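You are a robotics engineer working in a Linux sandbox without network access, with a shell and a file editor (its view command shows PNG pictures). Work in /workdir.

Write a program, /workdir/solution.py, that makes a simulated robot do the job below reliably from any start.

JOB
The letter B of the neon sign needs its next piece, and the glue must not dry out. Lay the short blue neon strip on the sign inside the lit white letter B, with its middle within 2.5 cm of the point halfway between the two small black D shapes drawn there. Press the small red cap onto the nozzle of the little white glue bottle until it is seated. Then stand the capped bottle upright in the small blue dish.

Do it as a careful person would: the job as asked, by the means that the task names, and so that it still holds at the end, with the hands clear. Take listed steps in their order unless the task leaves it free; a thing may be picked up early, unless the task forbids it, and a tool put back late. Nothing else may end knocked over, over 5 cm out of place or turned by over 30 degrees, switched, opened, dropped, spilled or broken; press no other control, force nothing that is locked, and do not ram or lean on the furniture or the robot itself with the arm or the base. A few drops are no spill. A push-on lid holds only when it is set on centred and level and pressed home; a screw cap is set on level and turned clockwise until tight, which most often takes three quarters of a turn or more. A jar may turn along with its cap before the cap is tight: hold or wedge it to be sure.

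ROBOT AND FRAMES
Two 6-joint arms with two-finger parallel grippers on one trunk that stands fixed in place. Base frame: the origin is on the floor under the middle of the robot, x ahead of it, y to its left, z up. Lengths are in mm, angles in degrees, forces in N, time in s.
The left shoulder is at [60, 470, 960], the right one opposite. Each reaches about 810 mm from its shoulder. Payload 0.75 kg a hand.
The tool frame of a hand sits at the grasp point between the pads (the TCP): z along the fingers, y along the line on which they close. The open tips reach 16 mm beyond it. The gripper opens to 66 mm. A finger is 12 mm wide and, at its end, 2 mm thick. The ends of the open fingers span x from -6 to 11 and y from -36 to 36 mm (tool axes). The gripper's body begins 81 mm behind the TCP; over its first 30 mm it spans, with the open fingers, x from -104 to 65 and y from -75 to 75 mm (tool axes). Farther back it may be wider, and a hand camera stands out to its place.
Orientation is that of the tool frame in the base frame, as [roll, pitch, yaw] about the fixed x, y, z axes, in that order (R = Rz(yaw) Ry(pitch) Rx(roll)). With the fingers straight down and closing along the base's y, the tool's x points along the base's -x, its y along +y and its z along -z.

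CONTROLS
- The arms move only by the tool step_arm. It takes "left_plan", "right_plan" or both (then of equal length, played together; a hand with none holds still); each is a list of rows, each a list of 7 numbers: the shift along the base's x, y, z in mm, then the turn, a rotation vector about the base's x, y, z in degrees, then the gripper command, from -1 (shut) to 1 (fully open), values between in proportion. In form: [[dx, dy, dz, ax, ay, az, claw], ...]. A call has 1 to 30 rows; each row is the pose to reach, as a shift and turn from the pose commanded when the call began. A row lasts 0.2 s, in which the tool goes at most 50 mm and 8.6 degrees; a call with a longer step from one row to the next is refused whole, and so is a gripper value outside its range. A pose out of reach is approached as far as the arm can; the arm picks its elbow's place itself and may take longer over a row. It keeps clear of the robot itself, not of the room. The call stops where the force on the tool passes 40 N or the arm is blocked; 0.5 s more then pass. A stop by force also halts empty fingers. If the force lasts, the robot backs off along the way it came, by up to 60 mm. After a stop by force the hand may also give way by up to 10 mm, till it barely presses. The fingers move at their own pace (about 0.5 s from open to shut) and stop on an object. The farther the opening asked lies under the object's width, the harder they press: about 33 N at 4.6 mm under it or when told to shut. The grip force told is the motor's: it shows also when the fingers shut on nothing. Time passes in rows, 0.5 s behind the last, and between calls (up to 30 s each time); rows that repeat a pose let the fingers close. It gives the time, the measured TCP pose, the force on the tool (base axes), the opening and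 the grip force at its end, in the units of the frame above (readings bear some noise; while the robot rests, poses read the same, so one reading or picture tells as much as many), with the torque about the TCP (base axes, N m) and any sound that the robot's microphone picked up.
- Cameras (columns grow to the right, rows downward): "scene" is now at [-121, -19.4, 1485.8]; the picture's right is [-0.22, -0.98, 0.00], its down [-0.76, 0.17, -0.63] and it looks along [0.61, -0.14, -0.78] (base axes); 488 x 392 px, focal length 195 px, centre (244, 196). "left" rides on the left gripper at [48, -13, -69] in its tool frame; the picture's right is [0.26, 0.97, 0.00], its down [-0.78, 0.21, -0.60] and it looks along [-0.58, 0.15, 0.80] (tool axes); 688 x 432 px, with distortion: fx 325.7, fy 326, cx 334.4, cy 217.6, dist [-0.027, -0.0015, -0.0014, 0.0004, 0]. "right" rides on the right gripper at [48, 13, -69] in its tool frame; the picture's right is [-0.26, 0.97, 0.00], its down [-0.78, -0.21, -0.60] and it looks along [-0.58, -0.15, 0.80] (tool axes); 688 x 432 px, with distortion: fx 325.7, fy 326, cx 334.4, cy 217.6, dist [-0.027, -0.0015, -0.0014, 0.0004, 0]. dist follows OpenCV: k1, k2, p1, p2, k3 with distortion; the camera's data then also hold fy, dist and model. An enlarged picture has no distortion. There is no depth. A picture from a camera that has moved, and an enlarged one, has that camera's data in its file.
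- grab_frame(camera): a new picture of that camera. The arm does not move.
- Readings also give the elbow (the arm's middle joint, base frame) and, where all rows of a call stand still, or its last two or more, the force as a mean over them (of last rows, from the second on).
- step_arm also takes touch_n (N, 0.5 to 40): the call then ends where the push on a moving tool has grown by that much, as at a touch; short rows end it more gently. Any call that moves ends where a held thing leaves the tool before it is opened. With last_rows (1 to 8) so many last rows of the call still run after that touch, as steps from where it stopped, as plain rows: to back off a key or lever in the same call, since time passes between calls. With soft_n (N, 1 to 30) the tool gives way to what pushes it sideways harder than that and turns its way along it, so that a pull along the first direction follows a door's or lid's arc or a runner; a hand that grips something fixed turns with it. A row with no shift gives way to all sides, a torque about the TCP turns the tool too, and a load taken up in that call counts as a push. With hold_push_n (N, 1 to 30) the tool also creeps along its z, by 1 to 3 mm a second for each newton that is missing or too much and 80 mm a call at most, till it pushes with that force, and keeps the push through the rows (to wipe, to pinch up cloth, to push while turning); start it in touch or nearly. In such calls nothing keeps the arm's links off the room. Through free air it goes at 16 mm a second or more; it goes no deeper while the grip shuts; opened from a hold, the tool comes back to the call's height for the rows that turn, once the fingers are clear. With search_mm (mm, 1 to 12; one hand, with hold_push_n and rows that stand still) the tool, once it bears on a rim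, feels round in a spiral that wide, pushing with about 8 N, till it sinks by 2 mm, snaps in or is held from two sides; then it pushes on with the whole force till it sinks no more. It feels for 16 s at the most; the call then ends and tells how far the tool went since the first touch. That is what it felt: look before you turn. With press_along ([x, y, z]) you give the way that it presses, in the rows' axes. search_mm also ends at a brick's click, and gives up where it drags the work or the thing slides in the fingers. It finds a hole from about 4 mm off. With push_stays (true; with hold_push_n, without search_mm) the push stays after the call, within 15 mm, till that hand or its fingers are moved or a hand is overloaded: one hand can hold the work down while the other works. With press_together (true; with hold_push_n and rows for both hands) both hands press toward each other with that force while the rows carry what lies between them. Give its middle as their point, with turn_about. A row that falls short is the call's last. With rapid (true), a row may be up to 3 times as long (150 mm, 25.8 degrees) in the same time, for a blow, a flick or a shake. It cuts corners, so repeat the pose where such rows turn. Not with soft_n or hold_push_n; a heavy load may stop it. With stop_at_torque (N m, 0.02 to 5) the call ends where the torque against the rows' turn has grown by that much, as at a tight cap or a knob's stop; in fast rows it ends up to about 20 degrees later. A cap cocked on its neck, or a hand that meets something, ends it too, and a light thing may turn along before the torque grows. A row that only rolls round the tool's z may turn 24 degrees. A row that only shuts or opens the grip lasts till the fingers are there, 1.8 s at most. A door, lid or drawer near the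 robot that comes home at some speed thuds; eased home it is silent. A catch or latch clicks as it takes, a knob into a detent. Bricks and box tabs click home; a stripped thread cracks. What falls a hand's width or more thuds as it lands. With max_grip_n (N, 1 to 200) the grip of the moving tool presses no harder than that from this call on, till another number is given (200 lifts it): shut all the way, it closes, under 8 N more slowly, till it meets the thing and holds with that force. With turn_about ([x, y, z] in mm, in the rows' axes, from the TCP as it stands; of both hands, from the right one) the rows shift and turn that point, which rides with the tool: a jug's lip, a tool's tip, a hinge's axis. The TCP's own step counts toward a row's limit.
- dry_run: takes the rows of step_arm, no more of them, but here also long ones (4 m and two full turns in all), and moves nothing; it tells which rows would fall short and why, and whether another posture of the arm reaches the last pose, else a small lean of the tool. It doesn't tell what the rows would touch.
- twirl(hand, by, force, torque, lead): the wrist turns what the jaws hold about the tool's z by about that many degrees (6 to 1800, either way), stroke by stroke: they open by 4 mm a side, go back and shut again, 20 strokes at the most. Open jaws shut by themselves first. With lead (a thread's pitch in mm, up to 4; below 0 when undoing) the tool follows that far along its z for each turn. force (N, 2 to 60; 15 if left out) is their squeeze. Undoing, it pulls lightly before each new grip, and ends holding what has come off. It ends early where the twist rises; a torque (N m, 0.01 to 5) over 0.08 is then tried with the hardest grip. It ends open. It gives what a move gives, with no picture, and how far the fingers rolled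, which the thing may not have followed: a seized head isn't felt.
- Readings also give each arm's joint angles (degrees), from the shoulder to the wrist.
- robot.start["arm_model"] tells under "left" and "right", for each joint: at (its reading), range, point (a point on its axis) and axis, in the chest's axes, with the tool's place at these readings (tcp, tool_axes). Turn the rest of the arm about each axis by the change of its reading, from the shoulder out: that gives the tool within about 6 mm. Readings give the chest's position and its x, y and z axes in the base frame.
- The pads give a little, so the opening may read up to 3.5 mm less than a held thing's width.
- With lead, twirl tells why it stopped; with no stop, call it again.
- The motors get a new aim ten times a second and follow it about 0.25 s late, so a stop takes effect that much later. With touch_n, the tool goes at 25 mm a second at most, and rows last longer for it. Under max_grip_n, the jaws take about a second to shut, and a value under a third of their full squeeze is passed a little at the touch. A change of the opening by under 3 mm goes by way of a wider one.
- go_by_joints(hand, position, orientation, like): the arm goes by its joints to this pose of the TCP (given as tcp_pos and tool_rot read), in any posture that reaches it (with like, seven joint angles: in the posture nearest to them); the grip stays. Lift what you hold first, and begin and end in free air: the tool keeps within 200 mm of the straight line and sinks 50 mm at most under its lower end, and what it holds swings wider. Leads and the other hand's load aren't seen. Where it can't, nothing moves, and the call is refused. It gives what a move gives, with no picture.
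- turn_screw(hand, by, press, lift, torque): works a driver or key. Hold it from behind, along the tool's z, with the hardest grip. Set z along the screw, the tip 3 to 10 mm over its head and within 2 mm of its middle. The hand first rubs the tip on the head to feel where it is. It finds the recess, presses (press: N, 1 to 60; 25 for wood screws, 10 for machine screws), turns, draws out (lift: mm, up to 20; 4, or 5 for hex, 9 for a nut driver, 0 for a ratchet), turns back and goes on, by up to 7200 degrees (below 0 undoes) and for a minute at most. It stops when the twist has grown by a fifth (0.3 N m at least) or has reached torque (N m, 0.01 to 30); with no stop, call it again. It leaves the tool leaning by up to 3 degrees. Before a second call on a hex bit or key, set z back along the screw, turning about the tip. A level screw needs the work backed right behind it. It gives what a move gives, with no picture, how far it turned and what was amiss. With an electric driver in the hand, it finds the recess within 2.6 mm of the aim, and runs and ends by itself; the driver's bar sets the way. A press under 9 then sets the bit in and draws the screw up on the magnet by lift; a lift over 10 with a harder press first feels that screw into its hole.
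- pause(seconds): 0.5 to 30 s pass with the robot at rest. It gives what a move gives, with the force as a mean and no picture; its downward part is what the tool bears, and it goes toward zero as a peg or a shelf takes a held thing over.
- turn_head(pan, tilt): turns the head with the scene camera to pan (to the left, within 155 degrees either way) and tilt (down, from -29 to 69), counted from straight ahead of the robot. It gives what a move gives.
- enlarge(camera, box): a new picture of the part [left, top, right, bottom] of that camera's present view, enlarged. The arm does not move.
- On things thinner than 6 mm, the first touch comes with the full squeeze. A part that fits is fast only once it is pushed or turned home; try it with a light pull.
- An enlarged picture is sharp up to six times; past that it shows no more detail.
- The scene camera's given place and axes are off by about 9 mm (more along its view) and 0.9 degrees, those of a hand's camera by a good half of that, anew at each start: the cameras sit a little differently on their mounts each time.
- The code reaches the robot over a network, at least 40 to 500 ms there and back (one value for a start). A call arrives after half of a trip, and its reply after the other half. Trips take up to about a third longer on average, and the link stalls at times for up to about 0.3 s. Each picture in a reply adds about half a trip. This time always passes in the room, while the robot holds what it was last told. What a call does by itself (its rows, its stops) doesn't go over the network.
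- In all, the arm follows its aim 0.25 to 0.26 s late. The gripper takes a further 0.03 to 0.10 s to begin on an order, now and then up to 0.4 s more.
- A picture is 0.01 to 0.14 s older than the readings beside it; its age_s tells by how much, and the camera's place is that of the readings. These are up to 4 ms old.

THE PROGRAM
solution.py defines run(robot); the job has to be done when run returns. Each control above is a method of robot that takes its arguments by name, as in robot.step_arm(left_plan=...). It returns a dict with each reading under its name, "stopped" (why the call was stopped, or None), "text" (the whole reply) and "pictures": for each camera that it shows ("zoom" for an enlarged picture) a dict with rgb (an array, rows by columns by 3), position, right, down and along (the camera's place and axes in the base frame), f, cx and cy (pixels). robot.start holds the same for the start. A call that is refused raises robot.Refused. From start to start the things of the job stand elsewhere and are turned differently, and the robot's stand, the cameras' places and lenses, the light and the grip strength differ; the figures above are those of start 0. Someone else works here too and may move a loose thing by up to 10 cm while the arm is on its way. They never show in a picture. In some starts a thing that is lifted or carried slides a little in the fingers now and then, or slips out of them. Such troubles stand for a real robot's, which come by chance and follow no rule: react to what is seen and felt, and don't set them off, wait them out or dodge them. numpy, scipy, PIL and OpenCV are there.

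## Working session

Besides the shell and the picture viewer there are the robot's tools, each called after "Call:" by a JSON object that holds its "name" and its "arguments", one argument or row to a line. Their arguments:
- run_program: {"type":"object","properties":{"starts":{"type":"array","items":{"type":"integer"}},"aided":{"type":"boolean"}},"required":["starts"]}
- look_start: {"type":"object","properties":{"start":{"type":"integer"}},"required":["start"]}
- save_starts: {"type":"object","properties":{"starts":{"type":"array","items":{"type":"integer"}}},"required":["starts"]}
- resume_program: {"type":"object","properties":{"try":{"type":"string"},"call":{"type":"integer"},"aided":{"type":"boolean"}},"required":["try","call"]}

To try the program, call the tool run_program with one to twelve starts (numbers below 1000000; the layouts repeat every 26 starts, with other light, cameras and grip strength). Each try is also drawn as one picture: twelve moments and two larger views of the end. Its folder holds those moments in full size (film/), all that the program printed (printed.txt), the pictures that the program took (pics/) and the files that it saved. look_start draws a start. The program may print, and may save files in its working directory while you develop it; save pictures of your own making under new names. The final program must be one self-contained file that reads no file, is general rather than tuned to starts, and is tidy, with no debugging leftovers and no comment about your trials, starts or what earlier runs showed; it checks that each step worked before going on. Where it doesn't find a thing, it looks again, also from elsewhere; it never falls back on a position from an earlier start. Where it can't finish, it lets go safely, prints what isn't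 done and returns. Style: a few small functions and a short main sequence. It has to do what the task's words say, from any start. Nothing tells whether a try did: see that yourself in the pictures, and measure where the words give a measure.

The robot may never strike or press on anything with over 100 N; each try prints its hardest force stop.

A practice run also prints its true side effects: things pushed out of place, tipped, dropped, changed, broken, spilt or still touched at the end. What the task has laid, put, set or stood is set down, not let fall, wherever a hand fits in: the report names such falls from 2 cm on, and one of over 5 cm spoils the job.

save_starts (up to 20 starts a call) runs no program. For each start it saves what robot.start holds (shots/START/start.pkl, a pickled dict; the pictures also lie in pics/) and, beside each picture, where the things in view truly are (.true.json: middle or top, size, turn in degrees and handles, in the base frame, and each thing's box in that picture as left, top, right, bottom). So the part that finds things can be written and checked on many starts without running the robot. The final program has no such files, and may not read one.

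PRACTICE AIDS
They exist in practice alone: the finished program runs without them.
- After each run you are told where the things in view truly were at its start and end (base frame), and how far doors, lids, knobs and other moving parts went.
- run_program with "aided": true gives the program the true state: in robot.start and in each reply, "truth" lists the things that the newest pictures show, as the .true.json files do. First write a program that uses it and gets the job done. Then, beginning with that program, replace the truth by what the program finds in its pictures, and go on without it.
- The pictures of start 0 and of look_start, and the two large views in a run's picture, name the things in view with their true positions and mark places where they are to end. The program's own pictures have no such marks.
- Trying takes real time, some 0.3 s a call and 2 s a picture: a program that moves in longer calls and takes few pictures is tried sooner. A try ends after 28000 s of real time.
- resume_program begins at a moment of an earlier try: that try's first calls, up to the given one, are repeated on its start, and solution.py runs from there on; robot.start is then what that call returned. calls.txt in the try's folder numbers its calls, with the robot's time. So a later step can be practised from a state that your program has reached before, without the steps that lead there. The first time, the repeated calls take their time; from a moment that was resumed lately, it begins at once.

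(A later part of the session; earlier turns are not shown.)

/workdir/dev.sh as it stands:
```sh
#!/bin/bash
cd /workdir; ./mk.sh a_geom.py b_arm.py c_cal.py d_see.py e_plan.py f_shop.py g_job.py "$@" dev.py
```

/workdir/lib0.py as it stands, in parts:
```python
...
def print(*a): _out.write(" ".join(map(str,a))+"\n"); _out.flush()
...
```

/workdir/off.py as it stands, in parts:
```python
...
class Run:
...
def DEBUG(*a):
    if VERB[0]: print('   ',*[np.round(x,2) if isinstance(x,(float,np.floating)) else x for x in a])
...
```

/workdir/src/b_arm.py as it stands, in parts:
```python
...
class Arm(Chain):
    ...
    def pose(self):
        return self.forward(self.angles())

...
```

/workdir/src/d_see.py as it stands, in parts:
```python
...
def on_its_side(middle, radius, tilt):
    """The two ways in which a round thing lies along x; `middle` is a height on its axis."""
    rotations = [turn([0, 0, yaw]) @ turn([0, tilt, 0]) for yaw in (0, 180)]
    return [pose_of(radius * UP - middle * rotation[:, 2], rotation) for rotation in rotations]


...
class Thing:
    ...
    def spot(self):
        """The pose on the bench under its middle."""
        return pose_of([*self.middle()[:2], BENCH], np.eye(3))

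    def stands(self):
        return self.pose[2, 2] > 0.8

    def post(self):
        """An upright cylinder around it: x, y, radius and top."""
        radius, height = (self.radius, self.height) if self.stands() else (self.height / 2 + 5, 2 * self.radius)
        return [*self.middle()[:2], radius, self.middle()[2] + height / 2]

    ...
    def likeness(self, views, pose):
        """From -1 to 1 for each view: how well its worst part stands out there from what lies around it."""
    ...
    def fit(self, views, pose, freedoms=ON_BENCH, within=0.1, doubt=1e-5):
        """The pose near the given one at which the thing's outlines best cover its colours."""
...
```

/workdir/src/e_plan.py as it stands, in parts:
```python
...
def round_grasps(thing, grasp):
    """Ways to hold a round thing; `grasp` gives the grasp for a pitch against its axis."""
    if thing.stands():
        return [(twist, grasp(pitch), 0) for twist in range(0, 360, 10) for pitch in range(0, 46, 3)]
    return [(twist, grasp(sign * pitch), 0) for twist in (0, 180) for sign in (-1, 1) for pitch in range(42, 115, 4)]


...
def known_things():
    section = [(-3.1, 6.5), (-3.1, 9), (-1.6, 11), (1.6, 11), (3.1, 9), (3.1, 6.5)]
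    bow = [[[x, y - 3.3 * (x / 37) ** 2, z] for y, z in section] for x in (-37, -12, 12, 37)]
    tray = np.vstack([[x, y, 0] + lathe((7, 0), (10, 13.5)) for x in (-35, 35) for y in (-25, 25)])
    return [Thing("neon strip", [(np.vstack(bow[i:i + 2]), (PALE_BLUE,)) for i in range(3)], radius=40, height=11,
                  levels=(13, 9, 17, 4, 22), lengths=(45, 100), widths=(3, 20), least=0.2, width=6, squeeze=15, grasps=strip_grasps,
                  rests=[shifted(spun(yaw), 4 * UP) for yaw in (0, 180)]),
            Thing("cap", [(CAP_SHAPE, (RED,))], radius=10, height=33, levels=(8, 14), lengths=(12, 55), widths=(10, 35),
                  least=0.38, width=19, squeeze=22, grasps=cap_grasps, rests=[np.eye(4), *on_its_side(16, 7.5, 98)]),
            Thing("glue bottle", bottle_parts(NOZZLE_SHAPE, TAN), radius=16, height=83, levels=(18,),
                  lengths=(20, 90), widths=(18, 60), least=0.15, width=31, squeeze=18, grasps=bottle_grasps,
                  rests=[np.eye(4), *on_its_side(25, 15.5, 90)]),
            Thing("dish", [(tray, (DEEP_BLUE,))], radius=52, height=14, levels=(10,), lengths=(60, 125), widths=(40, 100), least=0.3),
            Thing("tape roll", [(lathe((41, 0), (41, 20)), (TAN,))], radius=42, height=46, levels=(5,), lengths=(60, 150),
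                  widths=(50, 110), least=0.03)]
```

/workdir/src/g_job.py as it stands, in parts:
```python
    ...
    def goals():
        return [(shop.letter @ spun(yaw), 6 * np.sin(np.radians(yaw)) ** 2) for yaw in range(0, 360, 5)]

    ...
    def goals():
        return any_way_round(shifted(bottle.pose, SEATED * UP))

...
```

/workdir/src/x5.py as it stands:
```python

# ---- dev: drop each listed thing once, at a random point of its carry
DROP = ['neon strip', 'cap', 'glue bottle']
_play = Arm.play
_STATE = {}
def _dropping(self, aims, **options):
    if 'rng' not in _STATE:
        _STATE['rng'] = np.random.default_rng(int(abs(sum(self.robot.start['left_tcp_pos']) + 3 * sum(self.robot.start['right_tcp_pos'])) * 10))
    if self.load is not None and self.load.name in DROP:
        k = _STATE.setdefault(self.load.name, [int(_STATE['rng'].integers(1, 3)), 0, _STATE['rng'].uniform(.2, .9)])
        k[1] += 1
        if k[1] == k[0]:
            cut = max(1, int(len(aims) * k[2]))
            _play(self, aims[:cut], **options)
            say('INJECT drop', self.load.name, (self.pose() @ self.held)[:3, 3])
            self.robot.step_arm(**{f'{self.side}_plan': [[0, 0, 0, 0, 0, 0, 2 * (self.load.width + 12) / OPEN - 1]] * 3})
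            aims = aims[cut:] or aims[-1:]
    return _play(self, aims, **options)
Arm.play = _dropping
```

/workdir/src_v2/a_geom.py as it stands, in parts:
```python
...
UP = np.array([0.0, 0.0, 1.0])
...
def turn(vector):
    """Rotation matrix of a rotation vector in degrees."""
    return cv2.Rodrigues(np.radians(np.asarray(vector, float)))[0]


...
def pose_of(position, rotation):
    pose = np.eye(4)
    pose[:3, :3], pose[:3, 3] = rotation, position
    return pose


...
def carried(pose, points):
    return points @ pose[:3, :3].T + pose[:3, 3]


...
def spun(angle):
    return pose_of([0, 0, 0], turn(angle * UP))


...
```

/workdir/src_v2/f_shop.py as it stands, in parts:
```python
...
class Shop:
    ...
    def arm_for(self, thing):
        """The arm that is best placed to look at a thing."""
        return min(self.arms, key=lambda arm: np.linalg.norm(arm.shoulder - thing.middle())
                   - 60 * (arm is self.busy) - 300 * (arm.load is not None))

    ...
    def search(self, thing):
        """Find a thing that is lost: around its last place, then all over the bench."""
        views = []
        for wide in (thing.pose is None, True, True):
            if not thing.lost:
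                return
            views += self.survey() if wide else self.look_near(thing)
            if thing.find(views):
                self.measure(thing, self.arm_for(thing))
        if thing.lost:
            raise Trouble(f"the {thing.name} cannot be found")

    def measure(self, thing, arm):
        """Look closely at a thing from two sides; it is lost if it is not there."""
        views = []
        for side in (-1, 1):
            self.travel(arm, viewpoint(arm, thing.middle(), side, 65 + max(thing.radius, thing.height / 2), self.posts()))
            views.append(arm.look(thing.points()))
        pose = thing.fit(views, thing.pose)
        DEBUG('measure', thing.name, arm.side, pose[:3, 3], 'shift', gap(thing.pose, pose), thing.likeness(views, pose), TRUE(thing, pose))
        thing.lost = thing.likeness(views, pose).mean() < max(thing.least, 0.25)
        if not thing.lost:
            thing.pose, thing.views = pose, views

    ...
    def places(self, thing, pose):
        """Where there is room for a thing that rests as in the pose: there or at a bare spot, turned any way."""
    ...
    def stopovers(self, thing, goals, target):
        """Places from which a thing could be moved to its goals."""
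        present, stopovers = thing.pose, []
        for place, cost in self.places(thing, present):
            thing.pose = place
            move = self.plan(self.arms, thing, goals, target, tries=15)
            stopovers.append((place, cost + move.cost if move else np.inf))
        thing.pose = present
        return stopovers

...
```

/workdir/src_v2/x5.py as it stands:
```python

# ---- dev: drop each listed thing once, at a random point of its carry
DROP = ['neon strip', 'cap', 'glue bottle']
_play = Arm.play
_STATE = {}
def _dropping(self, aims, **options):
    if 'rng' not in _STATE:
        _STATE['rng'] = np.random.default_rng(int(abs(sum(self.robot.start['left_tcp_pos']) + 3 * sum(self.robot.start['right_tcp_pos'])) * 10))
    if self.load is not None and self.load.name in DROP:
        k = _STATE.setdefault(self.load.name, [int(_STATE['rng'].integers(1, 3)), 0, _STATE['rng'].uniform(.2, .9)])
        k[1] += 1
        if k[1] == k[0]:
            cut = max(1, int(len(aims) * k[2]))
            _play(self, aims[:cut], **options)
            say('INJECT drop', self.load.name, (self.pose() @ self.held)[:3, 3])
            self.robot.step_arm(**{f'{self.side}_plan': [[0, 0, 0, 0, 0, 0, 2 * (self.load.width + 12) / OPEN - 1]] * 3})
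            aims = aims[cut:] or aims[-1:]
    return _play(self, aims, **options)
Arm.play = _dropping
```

```bash
cd /workdir && python3 - <<'E'
def sub(f,a,b,c=1):
    s=open('src/'+f).read(); assert s.count(a)>=1,(f,a); open('src/'+f,'w').write(s.replace(a,b) if c==0 else s.replace(a,b,c))
sub('e_plan.py','''    if thing.stands():
        return [(twist, grasp(pitch), 0) for twist in range(0, 360, 10) for pitch in range(0, 46, 3)]
    return [(twist, grasp(sign * pitch), 0) for twist in (0, 180) for sign in (-1, 1) for pitch in range(42, 115, 4)]
''','''    if thing.lies():
        return [(twist, grasp(sign * pitch), 0) for twist in (0, 180) for sign in (-1, 1) for pitch in range(42, 115, 4)]
    pitches = range(0, 46, 3) if thing.stands() else range(129, 145, 3)
    return [(twist, grasp(pitch), 0) for twist in range(0, 360, 10) for pitch in pitches]
''')
sub('d_see.py','''    def post(self):
        """An upright cylinder around it: x, y, radius and top."""
        radius, height = (self.radius, self.height) if self.stands() else (self.height / 2 + 5, 2 * self.radius)
''','''    def lies(self):
        return abs(self.pose[2, 2]) <= 0.8

    def post(self):
        """An upright cylinder around it: x, y, radius and top."""
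        radius, height = (self.height / 2 + 5, 2 * self.radius) if self.lies() else (self.radius, self.height)
''')
sub('f_shop.py','''least=0.38, width=19, squeeze=22, grasps=cap_grasps, rests=[np.eye(4), *on_its_side(16, 7.5, 98)]),''' if 0 else '''grasps=cap_grasps, rests=[np.eye(4), *on_its_side(16, 7.5, 98)]),''','''grasps=cap_grasps,
                  rests=[np.eye(4), *on_its_side(16, 7.5, 98), pose_of(32.6 * UP, turn([0, 180, 0]))]),''') if 'on_its_side(16' in open('src/f_shop.py').read() else sub('e_plan.py','''grasps=cap_grasps, rests=[np.eye(4), *on_its_side(16, 7.5, 98)]),''','''grasps=cap_grasps,
                  rests=[np.eye(4), *on_its_side(16, 7.5, 98), pose_of(32.6 * UP, turn([0, 180, 0]))]),''')
sub('f_shop.py','''                self.measure(thing, self.arm_for(thing))
        if thing.lost:
            raise Trouble''','''                self.measure(thing, self.arm_for(thing), [thing.spot() @ spun(yaw) @ rest for rest in thing.rests for yaw in (0, 90)])
        if thing.lost:
            raise Trouble''')
sub('f_shop.py','''    def measure(self, thing, arm):
        """Look closely at a thing from two sides; it is lost if it is not there."""''','''    def measure(self, thing, arm, guesses=()):
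        """Look closely at a thing from two sides; it is lost if it is not about where it is thought or guessed to be."""''')
sub('f_shop.py','''        pose = thing.fit(views, thing.pose)
        DEBUG('measure\'''','''        pose = max((thing.fit(views, guess) for guess in (thing.pose, *guesses)), key=lambda pose: thing.likeness(views, pose).sum())
        DEBUG('measure\'''')
sub('f_shop.py','''        """Places from which a thing could be moved to its goals."""
        present, stopovers = thing.pose, []
        for place, cost in self.places(thing, present):''','''        """Places from which a thing could be moved to its goals; one that is upside down is laid on its side."""
        present, stopovers = thing.pose, []
        for place, cost in self.places(thing, present if present[2, 2] > -0.8 else thing.spot() @ thing.rests[1]):''')
E
cat > /tmp/t1.py <<'E'
import sys; sys.path.insert(0,'/workdir')
from off import *
for run,ns in (('021_start52',(153,155)),('021_start54',(147,149)),('021_start55',(150,154)),('021_start57',(155,157)),('021_start56',(148,150))):
    R=Run(run); V=[v for v in R.views if v.n in ns]; T=V[-1].truth['glue cap']
    cap=known_things()[1]; cap.pose=pose_of(np.r_[T['centre'][:2],850]+[3,-3,0],np.eye(3))
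    print(run,T['centre'],T['tilt'],len(V)); t=time.time()
    for rest in cap.rests:
        for yaw in (0,90):
            p=cap.fit(V,cap.spot()@spun(yaw)@rest); print('   ',yaw,np.degrees(np.arccos(p[2,2])).round(),carried(p,16.3*UP),cap.likeness(V,p))
    print(time.time()-t)
E
time python3 /tmp/t1.py
```

```text
021_start52 [407.0, -36.0, 862.0] 97 2
    0 0.0 [402.86 -44.03 860.17] [0.41 0.41]
    90 0.0 [402.86 -44.03 860.17] [0.41 0.41]
    0 98.0 [405.75 -40.97 861.35] [0.87 0.89]
    90 98.0 [405.75 -40.96 861.35] [0.86 0.89]
    0 98.0 [402.7  -42.35 858.75] [0.56 0.54]
    90 98.0 [403.53 -44.43 859.88] [0.51 0.6 ]
    0 180.0 [402.07 -44.41 852.78] [0.51 0.54]
    90 180.0 [402.07 -44.41 852.78] [0.51 0.54]
0.4201192855834961
021_start54 [384.0, -48.0, 866.0] 0 2
    0 0.0 [382.68 -48.   864.39] [0.74 0.71]
    90 0.0 [382.68 -48.   864.39] [0.74 0.71]
    0 98.0 [391.48 -46.4  854.31] [0.78 0.07]
    90 98.0 [384.49 -39.26 854.38] [0.14 0.81]
    0 98.0 [386.19 -46.79 858.68] [ 0.67 -0.09]
    90 98.0 [382.8  -44.21 858.78] [0.07 0.65]
    0 180.0 [383.12 -47.05 858.95] [0.6  0.57]
    90 180.0 [383.12 -47.05 858.95] [0.6  0.57]
0.4307088851928711
021_start55 [385.0, 79.0, 866.0] 180 2
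    0 0.0 [384.46  81.13 869.7 ] [0.65 0.62]
    90 0.0 [384.46  81.13 869.7 ] [0.65 0.62]
    0 98.0 [392.87  78.41 870.94] [0.09 0.62]
    90 98.0 [383.01  86.97 871.57] [ 0.62 -0.04]
    0 98.0 [380.57  81.66 871.27] [-0.04  0.71]
    90 98.0 [385.87  73.18 868.5 ] [ 0.59 -0.04]
    0 180.0 [384.45  81.23 866.43] [0.87 0.85]
    90 180.0 [384.45  81.23 866.43] [0.87 0.85]
0.32677412033081055
021_start57 [389.0, 66.0, 866.0] 0 2
    0 0.0 [396.65  65.91 865.88] [0.75 0.87]
    90 0.0 [396.65  65.91 865.88] [0.75 0.87]
    0 98.0 [405.29  63.83 856.13] [0.07 0.86]
    90 98.0 [396.94  64.44 860.68] [ 0.69 -0.1 ]
    0 98.0 [399.52  65.31 861.64] [0.   0.76]
    90 98.0 [397.67  57.11 856.17] [0.87 0.02]
    0 180.0 [397.28  65.94 861.03] [0.63 0.67]
    90 180.0 [397.28  65.94 861.03] [0.63 0.67]
0.33597397804260254
021_start56 [387.0, -131.0, 866.0] 0 2
    0 0.0 [ 388.31 -130.74  865.57] [0.75 0.89]
    90 0.0 [ 388.31 -130.74  865.57] [0.75 0.89]
    0 98.0 [ 397.06 -128.81  855.72] [0.87 0.08]
    90 98.0 [ 390.18 -121.98  855.56] [0.03 0.87]
    0 98.0 [ 389.99 -130.27  861.63] [ 0.67 -0.03]
    90 98.0 [ 388.46 -129.92  862.8 ] [-0.11  0.78]
    0 180.0 [ 388.59 -130.35  860.93] [0.59 0.71]
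    90 180.0 [ 388.59 -130.35  860.93] [0.59 0.71]
0.2739717960357666
real	0m6.929s
user	0m6.869s
sys	0m0.664s
```

```bash
cd /workdir && sed "s/DROP = .*/DROP = ['cap']/" src/x5.py > src/x6.py && cat >> src/x6.py <<'E'
def lay_strip(shop):
    return True
E
./dev.sh x6.py
```

```text
(no output)
```

Call:
{"name": "run_program", "arguments": {
  "starts": [52,55,58,59,60,61,62,63],
  "aided": true
}}

```text
start 52: the program ran to its end; ended at 360 s after 190 calls; force stops 0; side effects: none; picture: runs/022_start52/film.png
truly, at the start (base frame, mm): blue neon piece middle [578.0, -20.0, 860.0], turned 0.0 degrees; neon sign middle [578.0, -426.0, 857.0], turned -90.0 degrees; glue bottle middle [432.0, 52.0, 890.0], turned 13.0 degrees; dish for end caps top [388.0, 183.0, 854.0], turned 82.0 degrees; glue cap middle [380.0, -60.0, 866.0], turned -90.0 degrees; nearly used up roll of clear tape middle [572.0, 78.0, 873.0], turned -90.0 degrees; short jack lead middle [579.0, 166.0, 852.0]; iron cord middle [617.0, 140.0, 888.0]; tube of solder wire middle [500.0, 370.0, 857.0], turned -4.0 degrees; silicone end cap middle [350.0, -393.0, 857.0], turned -120.0 degrees; power jack with screw terminals middle [612.0, 171.0, 856.0], turned 160.0 degrees; orange side pliers middle [655.0, 222.0, 855.0], turned 11.0 degrees; yellow and black pliers middle [622.0, -171.0, 859.0], turned -67.0 degrees; moving handle of the orange side pliers middle [643.0, 242.0, 855.0], turned to 0.0 degrees (shut 0.0, open 32.0); moving handle of the yellow and black pliers middle [637.0, -158.0, 859.0], turned to -0.0 degrees (shut 0.0, open 32.0); cap of the black marker middle [538.0, 507.0, 986.0], turned -152.0 degrees
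truly, at the end (base frame, mm): blue neon piece middle [578.0, -20.0, 860.0], turned 0.0 degrees; neon sign middle [578.0, -426.0, 857.0], turned -90.0 degrees; glue bottle middle [387.0, 183.0, 894.0], turned 22.0 degrees; dish for end caps top [388.0, 183.0, 854.0], turned 82.0 degrees; glue cap middle [387.0, 183.0, 921.0], turned -71.0 degrees; silicone end cap middle [350.0, -393.0, 857.0], turned -120.0 degrees; grinding wheel middle [373.0, 545.0, 915.0], turned to 0.0 degrees (shut 0.0, open 360.0); neon flex end middle [360.0, -526.0, 865.0]; tube of solder wire middle [500.0, 370.0, 857.0], turned -4.0 degrees; longer bendable neon piece middle [534.0, -382.0, 860.0], turned -96.0 degrees; segment middle [533.0, -394.0, 860.0], turned to 0.0 degrees (shut -60.0, open 60.0); segment middle [532.0, -404.0, 860.0], turned to 0.0 degrees (shut -60.0, open 60.0); segment middle [531.0, -415.0, 860.0], turned to 0.0 degrees (shut -60.0, open 60.0)
truly, parts that move: moving handle of the orange side pliers turns from 0 (shut) to 32 (open) degrees: 0 at the start, 0 to 0 on the way, 0 at the end; moving handle of the yellow and black pliers turns from 0 (shut) to 32 (open) degrees: -0 at the start, -0 to -0 on the way, -0 at the end; grinding wheel turns from 0 (shut) to 360 (open) degrees: 0 at the start, 0 to 0 on the way, 0 at the end; soldering station switch turns from -12 (shut) to 12 (open) degrees: 12 at the start, 12 to 12 on the way, 12 at the end; temperature dial turns from 0 (shut) to 270 (open) degrees: 180 at the start, 180 to 180 on the way, 180 at the end; segment turns from -60 (shut) to 60 (open) degrees: 0 at the start, 0 to 0 on the way, 0 at the end; segment turns from -60 (shut) to 60 (open) degrees: 0 at the start, 0 to 0 on the way, 0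 at the end; segment turns from -60 (shut) to 60 (open) degrees: 0 at the start, 0 to 0 on the way, 0 at the end

start 55: the program ran to its end; ended at 341 s after 158 calls; force stops 0; side effects: glue/cap is still touched; picture: runs/022_start55/film.png
truly, at the start (base frame, mm): blue neon piece middle [528.0, 30.0, 860.0], turned 0.0 degrees; neon sign middle [528.0, -376.0, 857.0], turned -90.0 degrees; glue bottle middle [350.0, 107.0, 890.0], turned -41.0 degrees; dish for end caps top [361.0, 199.0, 854.0], turned -85.0 degrees; glue cap middle [330.0, -10.0, 866.0], turned -90.0 degrees; nearly used up roll of clear tape middle [522.0, 128.0, 873.0], turned -90.0 degrees; yellow bottle top middle [526.0, 148.0, 855.0], turned -90.0 degrees; short jack lead middle [529.0, 216.0, 852.0]; iron cord middle [567.0, 190.0, 888.0]; silicone end cap middle [300.0, -343.0, 857.0], turned -120.0 degrees; power jack with screw terminals middle [562.0, 221.0, 856.0], turned 160.0 degrees; tube of solder wire middle [450.0, 420.0, 857.0], turned -4.0 degrees; yellow and black pliers middle [572.0, -121.0, 859.0], turned -67.0 degrees; orange side pliers middle [605.0, 272.0, 855.0], turned 11.0 degrees; moving handle of the yellow and black pliers middle [587.0, -108.0, 859.0], turned to -0.0 degrees (shut 0.0, open 32.0); moving handle of the orange side pliers middle [593.0, 292.0, 855.0], turned to 0.0 degrees (shut 0.0, open 32.0)
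truly, at the end (base frame, mm): blue neon piece middle [528.0, 30.0, 860.0], turned 0.0 degrees; neon sign middle [528.0, -376.0, 857.0], turned -90.0 degrees; glue bottle middle [350.0, 107.0, 890.0], turned -41.0 degrees; dish for end caps top [361.0, 199.0, 854.0], turned -85.0 degrees; silicone end cap middle [300.0, -343.0, 857.0], turned -120.0 degrees; neon flex end middle [311.0, -476.0, 865.0]; tube of solder wire middle [450.0, 420.0, 857.0], turned -4.0 degrees; segment middle [483.0, -344.0, 860.0], turned to 0.0 degrees (shut -60.0, open 60.0); longer bendable neon piece middle [484.0, -332.0, 860.0], turned -96.0 degrees; segment middle [482.0, -354.0, 860.0], turned to 0.0 degrees (shut -60.0, open 60.0); segment middle [481.0, -364.0, 860.0], turned to 0.0 degrees (shut -60.0, open 60.0); grinding wheel middle [323.0, 595.0, 915.0], turned to 0.0 degrees (shut 0.0, open 360.0); white pen cup top [518.0, 538.0, 854.0], turned -90.0 degrees; nearly used up roll of clear tape middle [522.0, 128.0, 873.0], turned -90.0 degrees; iron cord middle [567.0, 190.0, 888.0]; yellow bottle top middle [526.0, 148.0, 855.0], turned -90.0 degrees
truly, parts that move: moving handle of the yellow and black pliers turns from 0 (shut) to 32 (open) degrees: -0 at the start, -0 to -0 on the way, -0 at the end; moving handle of the orange side pliers turns from 0 (shut) to 32 (open) degrees: 0 at the start, 0 to 0 on the way, 0 at the end; grinding wheel turns from 0 (shut) to 360 (open) degrees: 0 at the start, 0 to 0 on the way, 0 at the end; soldering station switch turns from -12 (shut) to 12 (open) degrees: 12 at the start, 12 to 12 on the way, 12 at the end; temperature dial turns from 0 (shut) to 270 (open) degrees: 180 at the start, 180 to 180 on the way, 180 at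 the end; moving handle of the black side pliers turns from 0 (shut) to 32 (open) degrees: 0 at the start, 0 to 0 on the way, 0 at the end; segment turns from -60 (shut) to 60 (open) degrees: 0 at the start, 0 to 0 on the way, 0 at the end; segment turns from -60 (shut) to 60 (open) degrees: 0 at the start, 0 to 0 on the way, 0 at the end
Not done: cap bottle: the cap cannot be found
Not done: stand bottle: the cap cannot be found

start 58: the program ran to its end; ended at 353 s after 194 calls; force stops 0; side effects: none; picture: runs/022_start58/film.png
truly, at the start (base frame, mm): blue neon piece middle [578.0, -20.0, 860.0], turned 0.0 degrees; neon sign middle [578.0, -426.0, 857.0], turned -90.0 degrees; glue bottle middle [430.0, 49.0, 890.0], turned 129.0 degrees; dish for end caps top [406.0, 130.0, 854.0], turned -4.0 degrees; glue cap middle [380.0, -60.0, 866.0], turned -90.0 degrees; nearly used up roll of clear tape middle [572.0, 78.0, 873.0], turned -90.0 degrees; short jack lead middle [579.0, 166.0, 852.0]; tube of solder wire middle [500.0, 370.0, 857.0], turned -4.0 degrees; silicone end cap middle [350.0, -393.0, 857.0], turned -120.0 degrees; iron cord middle [617.0, 140.0, 888.0]; power jack with screw terminals middle [612.0, 171.0, 856.0], turned 160.0 degrees; orange side pliers middle [655.0, 222.0, 855.0], turned 11.0 degrees; yellow and black pliers middle [622.0, -171.0, 859.0], turned -67.0 degrees; moving handle of the orange side pliers middle [643.0, 242.0, 855.0], turned to 0.0 degrees (shut 0.0, open 32.0); grinding wheel middle [373.0, 545.0, 915.0], turned to 0.0 degrees (shut 0.0, open 360.0); cap of the black marker middle [538.0, 507.0, 986.0], turned -152.0 degrees
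truly, at the end (base frame, mm): blue neon piece middle [578.0, -20.0, 860.0], turned 0.0 degrees; neon sign middle [578.0, -426.0, 857.0], turned -90.0 degrees; glue bottle middle [405.0, 130.0, 894.0], turned 136.0 degrees; dish for end caps top [406.0, 130.0, 854.0], turned -4.0 degrees; silicone end cap middle [350.0, -393.0, 857.0], turned -120.0 degrees; glue cap middle [405.0, 130.0, 921.0], turned -62.0 degrees; grinding wheel middle [373.0, 545.0, 915.0], turned to 0.0 degrees (shut 0.0, open 360.0); neon flex end middle [360.0, -526.0, 865.0]; tube of solder wire middle [500.0, 370.0, 857.0], turned -4.0 degrees; cap of the black marker middle [538.0, 507.0, 986.0], turned -152.0 degrees; longer bendable neon piece middle [534.0, -382.0, 860.0], turned -96.0 degrees; segment middle [533.0, -394.0, 860.0], turned to 0.0 degrees (shut -60.0, open 60.0); segment middle [532.0, -404.0, 860.0], turned to 0.0 degrees (shut -60.0, open 60.0); segment middle [531.0, -415.0, 860.0], turned to 0.0 degrees (shut -60.0, open 60.0); white pen cup top [568.0, 488.0, 854.0], turned -90.0 degrees; cap of the green capped pen middle [589.0, 523.0, 1000.0], turned -169.0 degrees
truly, parts that move: moving handle of the orange side pliers turns from 0 (shut) to 32 (open) degrees: 0 at the start, 0 to 0 on the way, 0 at the end; grinding wheel turns from 0 (shut) to 360 (open) degrees: 0 at the start, 0 to 0 on the way, 0 at the end; soldering station switch turns from -12 (shut) to 12 (open) degrees: 12 at the start, 12 to 12 on the way, 12 at the end; temperature dial turns from 0 (shut) to 270 (open) degrees: 180 at the start, 180 to 180 on the way, 180 at the end; moving handle of the yellow and black pliers turns from 0 (shut) to 32 (open) degrees: -0 at the start, -0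 to -0 on the way, -0 at the end; segment turns from -60 (shut) to 60 (open) degrees: 0 at the start, 0 to 0 on the way, 0 at the end; segment turns from -60 (shut) to 60 (open) degrees: 0 at the start, 0 to 0 on the way, 0 at the end; segment turns from -60 (shut) to 60 (open) degrees: 0 at the start, 0 to 0 on the way, 0 at the end

start 59: the program ran to its end; ended at 414 s after 192 calls; force stops 0; side effects: none; picture: runs/022_start59/film.png
truly, at the start (base frame, mm): blue neon piece middle [578.0, -120.0, 860.0], turned 0.0 degrees; neon sign middle [578.0, -526.0, 857.0], turned -90.0 degrees; glue bottle middle [377.0, 31.0, 890.0], turned 123.0 degrees; dish for end caps top [398.0, 171.0, 854.0], turned -100.0 degrees; glue cap middle [380.0, -160.0, 866.0], turned -90.0 degrees; tube of solder wire middle [500.0, 270.0, 857.0], turned -4.0 degrees; grinding wheel middle [373.0, 445.0, 915.0], turned to 0.0 degrees (shut 0.0, open 360.0); short jack lead middle [579.0, 66.0, 852.0]; nearly used up roll of clear tape middle [572.0, -22.0, 873.0], turned -90.0 degrees; iron cord middle [617.0, 40.0, 888.0]; power jack with screw terminals middle [612.0, 71.0, 856.0], turned 160.0 degrees; cap of the black marker middle [538.0, 407.0, 986.0], turned -152.0 degrees; yellow and black pliers middle [622.0, -271.0, 859.0], turned -67.0 degrees; silicone end cap middle [350.0, -493.0, 857.0], turned -120.0 degrees; cap of the white paint marker middle [547.0, 426.0, 1006.0], turned -155.0 degrees; moving handle of the yellow and black pliers middle [637.0, -258.0, 859.0], turned to -0.0 degrees (shut 0.0, open 32.0)
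truly, at the end (base frame, mm): blue neon piece middle [578.0, -120.0, 860.0], turned 0.0 degrees; neon sign middle [578.0, -526.0, 857.0], turned -90.0 degrees; glue bottle middle [395.0, 171.0, 894.0], turned 140.0 degrees; dish for end caps top [398.0, 171.0, 854.0], turned -100.0 degrees; grinding wheel middle [373.0, 445.0, 915.0], turned to 0.0 degrees (shut 0.0, open 360.0); glue cap middle [395.0, 171.0, 921.0], turned -84.0 degrees; silicone end cap middle [350.0, -493.0, 857.0], turned -120.0 degrees; cap of the black marker middle [538.0, 407.0, 986.0], turned -152.0 degrees; cap of the white paint marker middle [547.0, 426.0, 1006.0], turned -155.0 degrees; tube of solder wire middle [500.0, 270.0, 857.0], turned -4.0 degrees; cap of the green capped pen middle [588.0, 423.0, 1000.0], turned -169.0 degrees; white pen cup top [568.0, 388.0, 854.0], turned -90.0 degrees; neon flex end middle [361.0, -626.0, 865.0]; longer bendable neon piece middle [534.0, -482.0, 860.0], turned -96.0 degrees; segment middle [533.0, -494.0, 860.0], turned to 0.0 degrees (shut -60.0, open 60.0)
truly, parts that move: grinding wheel turns from 0 (shut) to 360 (open) degrees: 0 at the start, 0 to 0 on the way, 0 at the end; moving handle of the yellow and black pliers turns from 0 (shut) to 32 (open) degrees: -0 at the start, -0 to -0 on the way, -0 at the end; moving handle of the orange side pliers turns from 0 (shut) to 32 (open) degrees: 0 at the start, 0 to 0 on the way, 0 at the end; temperature dial turns from 0 (shut) to 270 (open) degrees: 180 at the start, 180 to 180 on the way, 180 at the end; soldering station switch turns from -12 (shut) to 12 (open) degrees: 12 at the start, 12 to 12 on the way, 12 at the end; segment turns from -60 (shut) to 60 (open) degrees: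 0 at the start, 0 to 0 on the way, 0 at the end; segment turns from -60 (shut) to 60 (open) degrees: 0 at the start, 0 to 0 on the way, 0 at the end; segment turns from -60 (shut) to 60 (open) degrees: 0 at the start, 0 to 0 on the way, 0 at the end

start 60: the program ran to its end; ended at 357 s after 194 calls; force stops 0; side effects: none; picture: runs/022_start60/film.png
truly, at the start (base frame, mm): blue neon piece middle [628.0, 80.0, 860.0], turned 0.0 degrees; neon sign middle [628.0, -326.0, 857.0], turned -90.0 degrees; glue bottle middle [433.0, 175.0, 890.0], turned 67.0 degrees; dish for end caps top [445.0, 341.0, 854.0], turned 115.0 degrees; glue cap middle [430.0, 40.0, 866.0], turned -90.0 degrees; neon flex end middle [411.0, -426.0, 865.0]; nearly used up roll of clear tape middle [622.0, 178.0, 873.0], turned -90.0 degrees; silicone end cap middle [400.0, -293.0, 857.0], turned -120.0 degrees; short jack lead middle [629.0, 266.0, 852.0]; iron cord middle [667.0, 240.0, 888.0]; tube of solder wire middle [550.0, 470.0, 857.0], turned -4.0 degrees; power jack with screw terminals middle [662.0, 271.0, 856.0], turned 160.0 degrees; neon flex coil middle [544.0, -669.0, 888.0], turned -90.0 degrees; orange side pliers middle [705.0, 322.0, 855.0], turned 11.0 degrees; moving handle of the orange side pliers middle [693.0, 342.0, 855.0], turned to 0.0 degrees (shut 0.0, open 32.0)
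truly, at the end (base frame, mm): blue neon piece middle [628.0, 80.0, 860.0], turned 0.0 degrees; neon sign middle [628.0, -326.0, 857.0], turned -90.0 degrees; glue bottle middle [447.0, 342.0, 894.0], turned 83.0 degrees; dish for end caps top [445.0, 341.0, 854.0], turned 115.0 degrees; glue cap middle [447.0, 342.0, 921.0], turned -75.0 degrees; silicone end cap middle [400.0, -293.0, 857.0], turned -120.0 degrees; neon flex end middle [411.0, -426.0, 865.0]; segment middle [581.0, -314.0, 860.0], turned to 0.0 degrees (shut -60.0, open 60.0); grinding wheel middle [423.0, 645.0, 915.0], turned to 0.0 degrees (shut 0.0, open 360.0); segment middle [582.0, -304.0, 860.0], turned to 0.0 degrees (shut -60.0, open 60.0); segment middle [583.0, -294.0, 860.0], turned to 0.0 degrees (shut -60.0, open 60.0); tube of solder wire middle [550.0, 470.0, 857.0], turned -4.0 degrees; longer bendable neon piece middle [584.0, -282.0, 860.0], turned -96.0 degrees
truly, parts that move: moving handle of the orange side pliers turns from 0 (shut) to 32 (open) degrees: 0 at the start, 0 to 0 on the way, 0 at the end; grinding wheel turns from 0 (shut) to 360 (open) degrees: 0 at the start, 0 to 0 on the way, 0 at the end; segment turns from -60 (shut) to 60 (open) degrees: 0 at the start, 0 to 0 on the way, 0 at the end; segment turns from -60 (shut) to 60 (open) degrees: 0 at the start, 0 to 0 on the way, 0 at the end; segment turns from -60 (shut) to 60 (open) degrees: 0 at the start, 0 to 0 on the way, 0 at the end; segment turns from -60 (shut) to 60 (open) degrees: 0 at the start, 0 to 0 on the way, 0 at the end; moving handle of the yellow and black pliers turns from 0 (shut) to 32 (open) degrees: -0 at the start, -0 to -0 on the way, -0 at the end; soldering station switch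 turns from -12 (shut) to 12 (open) degrees: 12 at the start, 12 to 12 on the way, 12 at the end

start 61: the program ran to its end; ended at 336 s after 170 calls; force stops 0; side effects: none; picture: runs/022_start61/film.png
truly, at the start (base frame, mm): neon sign middle [578.0, -476.0, 857.0], turned -90.0 degrees; glue bottle middle [385.0, 44.0, 890.0], turned -95.0 degrees; dish for end caps top [405.0, 157.0, 854.0], turned 82.0 degrees; neon flex end middle [361.0, -576.0, 865.0]; neon flex coil middle [494.0, -819.0, 888.0], turned -90.0 degrees; glue cap middle [380.0, -110.0, 866.0], turned -90.0 degrees; nearly used up roll of clear tape middle [572.0, 28.0, 873.0], turned -90.0 degrees; silicone end cap middle [350.0, -443.0, 857.0], turned -120.0 degrees; short jack lead middle [579.0, 116.0, 852.0]; iron cord middle [617.0, 90.0, 888.0]; tube of solder wire middle [500.0, 320.0, 857.0], turned -4.0 degrees; power jack with screw terminals middle [612.0, 121.0, 856.0], turned 160.0 degrees; battery strip tester middle [440.0, -1080.0, 870.0], turned -90.0 degrees; orange side pliers middle [655.0, 172.0, 855.0], turned 11.0 degrees; moving handle of the orange side pliers middle [643.0, 192.0, 855.0], turned to 0.0 degrees (shut 0.0, open 32.0)
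truly, at the end (base frame, mm): blue neon piece middle [578.0, -70.0, 860.0], turned 0.0 degrees; neon sign middle [578.0, -476.0, 857.0], turned -90.0 degrees; glue bottle middle [404.0, 156.0, 894.0], turned -86.0 degrees; dish for end caps top [405.0, 157.0, 854.0], turned 82.0 degrees; glue cap middle [404.0, 155.0, 921.0], turned -82.0 degrees; grinding wheel middle [373.0, 495.0, 915.0], turned to 0.0 degrees (shut 0.0, open 360.0); silicone end cap middle [350.0, -443.0, 857.0], turned -120.0 degrees; cap of the black marker middle [538.0, 457.0, 986.0], turned -152.0 degrees; tube of solder wire middle [500.0, 320.0, 857.0], turned -4.0 degrees; neon flex end middle [361.0, -576.0, 865.0]; white pen cup top [568.0, 438.0, 854.0], turned -90.0 degrees; longer bendable neon piece middle [534.0, -432.0, 860.0], turned -96.0 degrees; segment middle [533.0, -444.0, 860.0], turned to 0.0 degrees (shut -60.0, open 60.0); segment middle [532.0, -454.0, 860.0], turned to 0.0 degrees (shut -60.0, open 60.0); segment middle [531.0, -464.0, 860.0], turned to 0.0 degrees (shut -60.0, open 60.0)
truly, parts that move: moving handle of the orange side pliers turns from 0 (shut) to 32 (open) degrees: 0 at the start, 0 to 0 on the way, 0 at the end; grinding wheel turns from 0 (shut) to 360 (open) degrees: 0 at the start, 0 to 0 on the way, 0 at the end; temperature dial turns from 0 (shut) to 270 (open) degrees: 180 at the start, 180 to 180 on the way, 180 at the end; soldering station switch turns from -12 (shut) to 12 (open) degrees: 12 at the start, 12 to 12 on the way, 12 at the end; moving handle of the yellow and black pliers turns from 0 (shut) to 32 (open) degrees: -0 at the start, -0 to -0 on the way, -0 at the end; segment turns from -60 (shut) to 60 (open) degrees: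 0 at the start, 0 to 0 on the way, 0 at the end; segment turns from -60 (shut) to 60 (open) degrees: 0 at the start, 0 to 0 on the way, 0 at the end; segment turns from -60 (shut) to 60 (open) degrees: 0 at the start, 0 to 0 on the way, 0 at the end

start 62: the program ran to its end; ended at 336 s after 170 calls; force stops 0; side effects: none; picture: runs/022_start62/film.png
truly, at the start (base frame, mm): blue neon piece middle [578.0, 30.0, 860.0], turned 0.0 degrees; neon sign middle [578.0, -376.0, 857.0], turned -90.0 degrees; glue bottle middle [423.0, 101.0, 890.0], turned 58.0 degrees; dish for end caps top [425.0, 188.0, 854.0], turned -177.0 degrees; glue cap middle [380.0, -10.0, 866.0], turned -90.0 degrees; nearly used up roll of clear tape middle [572.0, 128.0, 873.0], turned -90.0 degrees; silicone end cap middle [350.0, -343.0, 857.0], turned -120.0 degrees; short jack lead middle [579.0, 216.0, 852.0]; iron cord middle [617.0, 190.0, 888.0]; power jack with screw terminals middle [612.0, 221.0, 856.0], turned 160.0 degrees; tube of solder wire middle [500.0, 420.0, 857.0], turned -4.0 degrees; yellow and black pliers middle [622.0, -121.0, 859.0], turned -67.0 degrees; moving handle of the yellow and black pliers middle [637.0, -108.0, 859.0], turned to -0.0 degrees (shut 0.0, open 32.0); orange side pliers middle [655.0, 272.0, 855.0], turned 11.0 degrees; moving handle of the orange side pliers middle [643.0, 292.0, 855.0], turned to 0.0 degrees (shut 0.0, open 32.0)
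truly, at the end (base frame, mm): blue neon piece middle [578.0, 30.0, 860.0], turned 0.0 degrees; neon sign middle [578.0, -376.0, 857.0], turned -90.0 degrees; glue bottle middle [428.0, 187.0, 894.0], turned 67.0 degrees; dish for end caps top [425.0, 188.0, 854.0], turned -177.0 degrees; silicone end cap middle [350.0, -343.0, 857.0], turned -120.0 degrees; glue cap middle [428.0, 187.0, 921.0], turned -76.0 degrees; neon flex end middle [360.0, -476.0, 865.0]; grinding wheel middle [373.0, 595.0, 915.0], turned to 0.0 degrees (shut 0.0, open 360.0); tube of solder wire middle [500.0, 420.0, 857.0], turned -4.0 degrees; segment middle [533.0, -344.0, 860.0], turned to 0.0 degrees (shut -60.0, open 60.0); longer bendable neon piece middle [534.0, -332.0, 860.0], turned -96.0 degrees; segment middle [532.0, -354.0, 860.0], turned to 0.0 degrees (shut -60.0, open 60.0); segment middle [531.0, -365.0, 860.0], turned to 0.0 degrees (shut -60.0, open 60.0); short jack lead middle [579.0, 216.0, 852.0]
truly, parts that move: moving handle of the yellow and black pliers turns from 0 (shut) to 32 (open) degrees: -0 at the start, -0 to -0 on the way, -0 at the end; moving handle of the orange side pliers turns from 0 (shut) to 32 (open) degrees: 0 at the start, 0 to 0 on the way, 0 at the end; grinding wheel turns from 0 (shut) to 360 (open) degrees: 0 at the start, 0 to 0 on the way, 0 at the end; segment turns from -60 (shut) to 60 (open) degrees: 0 at the start, 0 to 0 on the way, 0 at the end; soldering station switch turns from -12 (shut) to 12 (open) degrees: 12 at the start, 12 to 12 on the way, 12 at the end; temperature dial turns from 0 (shut) to 270 (open) degrees: 180 at the start, 180 to 180 on the way, 180 at the end; segment turns from -60 (shut) to 60 (open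) degrees: 0 at the start, 0 to 0 on the way, 0 at the end; segment turns from -60 (shut) to 60 (open) degrees: 0 at the start, 0 to 0 on the way, 0 at the end

start 63: the program ran to its end; ended at 674 s after 322 calls; force stops 0; side effects: none; picture: runs/022_start63/film.png
truly, at the start (base frame, mm): blue neon piece middle [578.0, 80.0, 860.0], turned 0.0 degrees; neon sign middle [578.0, -326.0, 857.0], turned -90.0 degrees; glue bottle middle [420.0, 130.0, 890.0], turned -90.0 degrees; dish for end caps top [424.0, 220.0, 854.0], turned 8.0 degrees; glue cap middle [380.0, 40.0, 866.0], turned -90.0 degrees; short jack lead middle [579.0, 266.0, 852.0]; nearly used up roll of clear tape middle [572.0, 178.0, 873.0], turned -90.0 degrees; iron cord middle [617.0, 240.0, 888.0]; tube of solder wire middle [500.0, 470.0, 857.0], turned -4.0 degrees; power jack with screw terminals middle [612.0, 271.0, 856.0], turned 160.0 degrees; silicone end cap middle [350.0, -293.0, 857.0], turned -120.0 degrees; orange side pliers middle [655.0, 322.0, 855.0], turned 11.0 degrees; moving handle of the orange side pliers middle [643.0, 342.0, 855.0], turned to 0.0 degrees (shut 0.0, open 32.0); cap of the black marker middle [538.0, 607.0, 986.0], turned -152.0 degrees; cap of the white paint marker middle [547.0, 626.0, 1006.0], turned -155.0 degrees; white pen cup top [568.0, 588.0, 854.0], turned -90.0 degrees
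truly, at the end (base frame, mm): blue neon piece middle [573.0, 81.0, 860.0], turned 0.0 degrees; neon sign middle [575.0, -325.0, 857.0], turned -90.0 degrees; glue bottle middle [423.0, 219.0, 894.0], turned -76.0 degrees; dish for end caps top [424.0, 220.0, 854.0], turned 8.0 degrees; silicone end cap middle [348.0, -294.0, 857.0], turned -120.0 degrees; glue cap middle [423.0, 219.0, 921.0], turned 115.0 degrees; neon flex end middle [359.0, -426.0, 865.0]; segment middle [529.0, -314.0, 860.0], turned to -0.0 degrees (shut -60.0, open 60.0); segment middle [529.0, -304.0, 860.0], turned to -0.0 degrees (shut -60.0, open 60.0); segment middle [530.0, -294.0, 860.0], turned to 0.0 degrees (shut -60.0, open 60.0); longer bendable neon piece middle [531.0, -282.0, 860.0], turned -95.0 degrees; grinding wheel middle [373.0, 645.0, 915.0], turned to 0.0 degrees (shut 0.0, open 360.0); short jack lead middle [579.0, 266.0, 852.0]; nearly used up roll of clear tape middle [572.0, 178.0, 873.0], turned -90.0 degrees; iron cord middle [617.0, 240.0, 888.0]; power jack with screw terminals middle [612.0, 271.0, 856.0], turned 160.0 degrees
truly, parts that move: moving handle of the orange side pliers turns from 0 (shut) to 32 (open) degrees: 0 at the start, 0 to 0 on the way, 0 at the end; grinding wheel turns from 0 (shut) to 360 (open) degrees: 0 at the start, 0 to 0 on the way, 0 at the end; segment turns from -60 (shut) to 60 (open) degrees: 0 at the start, 0 to 0 on the way, 0 at the end; segment turns from -60 (shut) to 60 (open) degrees: 0 at the start, 0 to 0 on the way, 0 at the end; moving handle of the yellow and black pliers turns from 0 (shut) to 32 (open) degrees: -0 at the start, -0 to -0 on the way, 0 at the end; segment turns from -60 (shut) to 60 (open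) degrees: 0 at the start, 0 to 0 on the way, 0 at the end; soldering station switch turns from -12 (shut) to 12 (open) degrees: 12 at the start, 12 to 12 on the way, 12 at the end; temperature dial turns from 0 (shut) to 270 (open) degrees: 180 at the start, 180 to 180 on the way, 180 at the end
```

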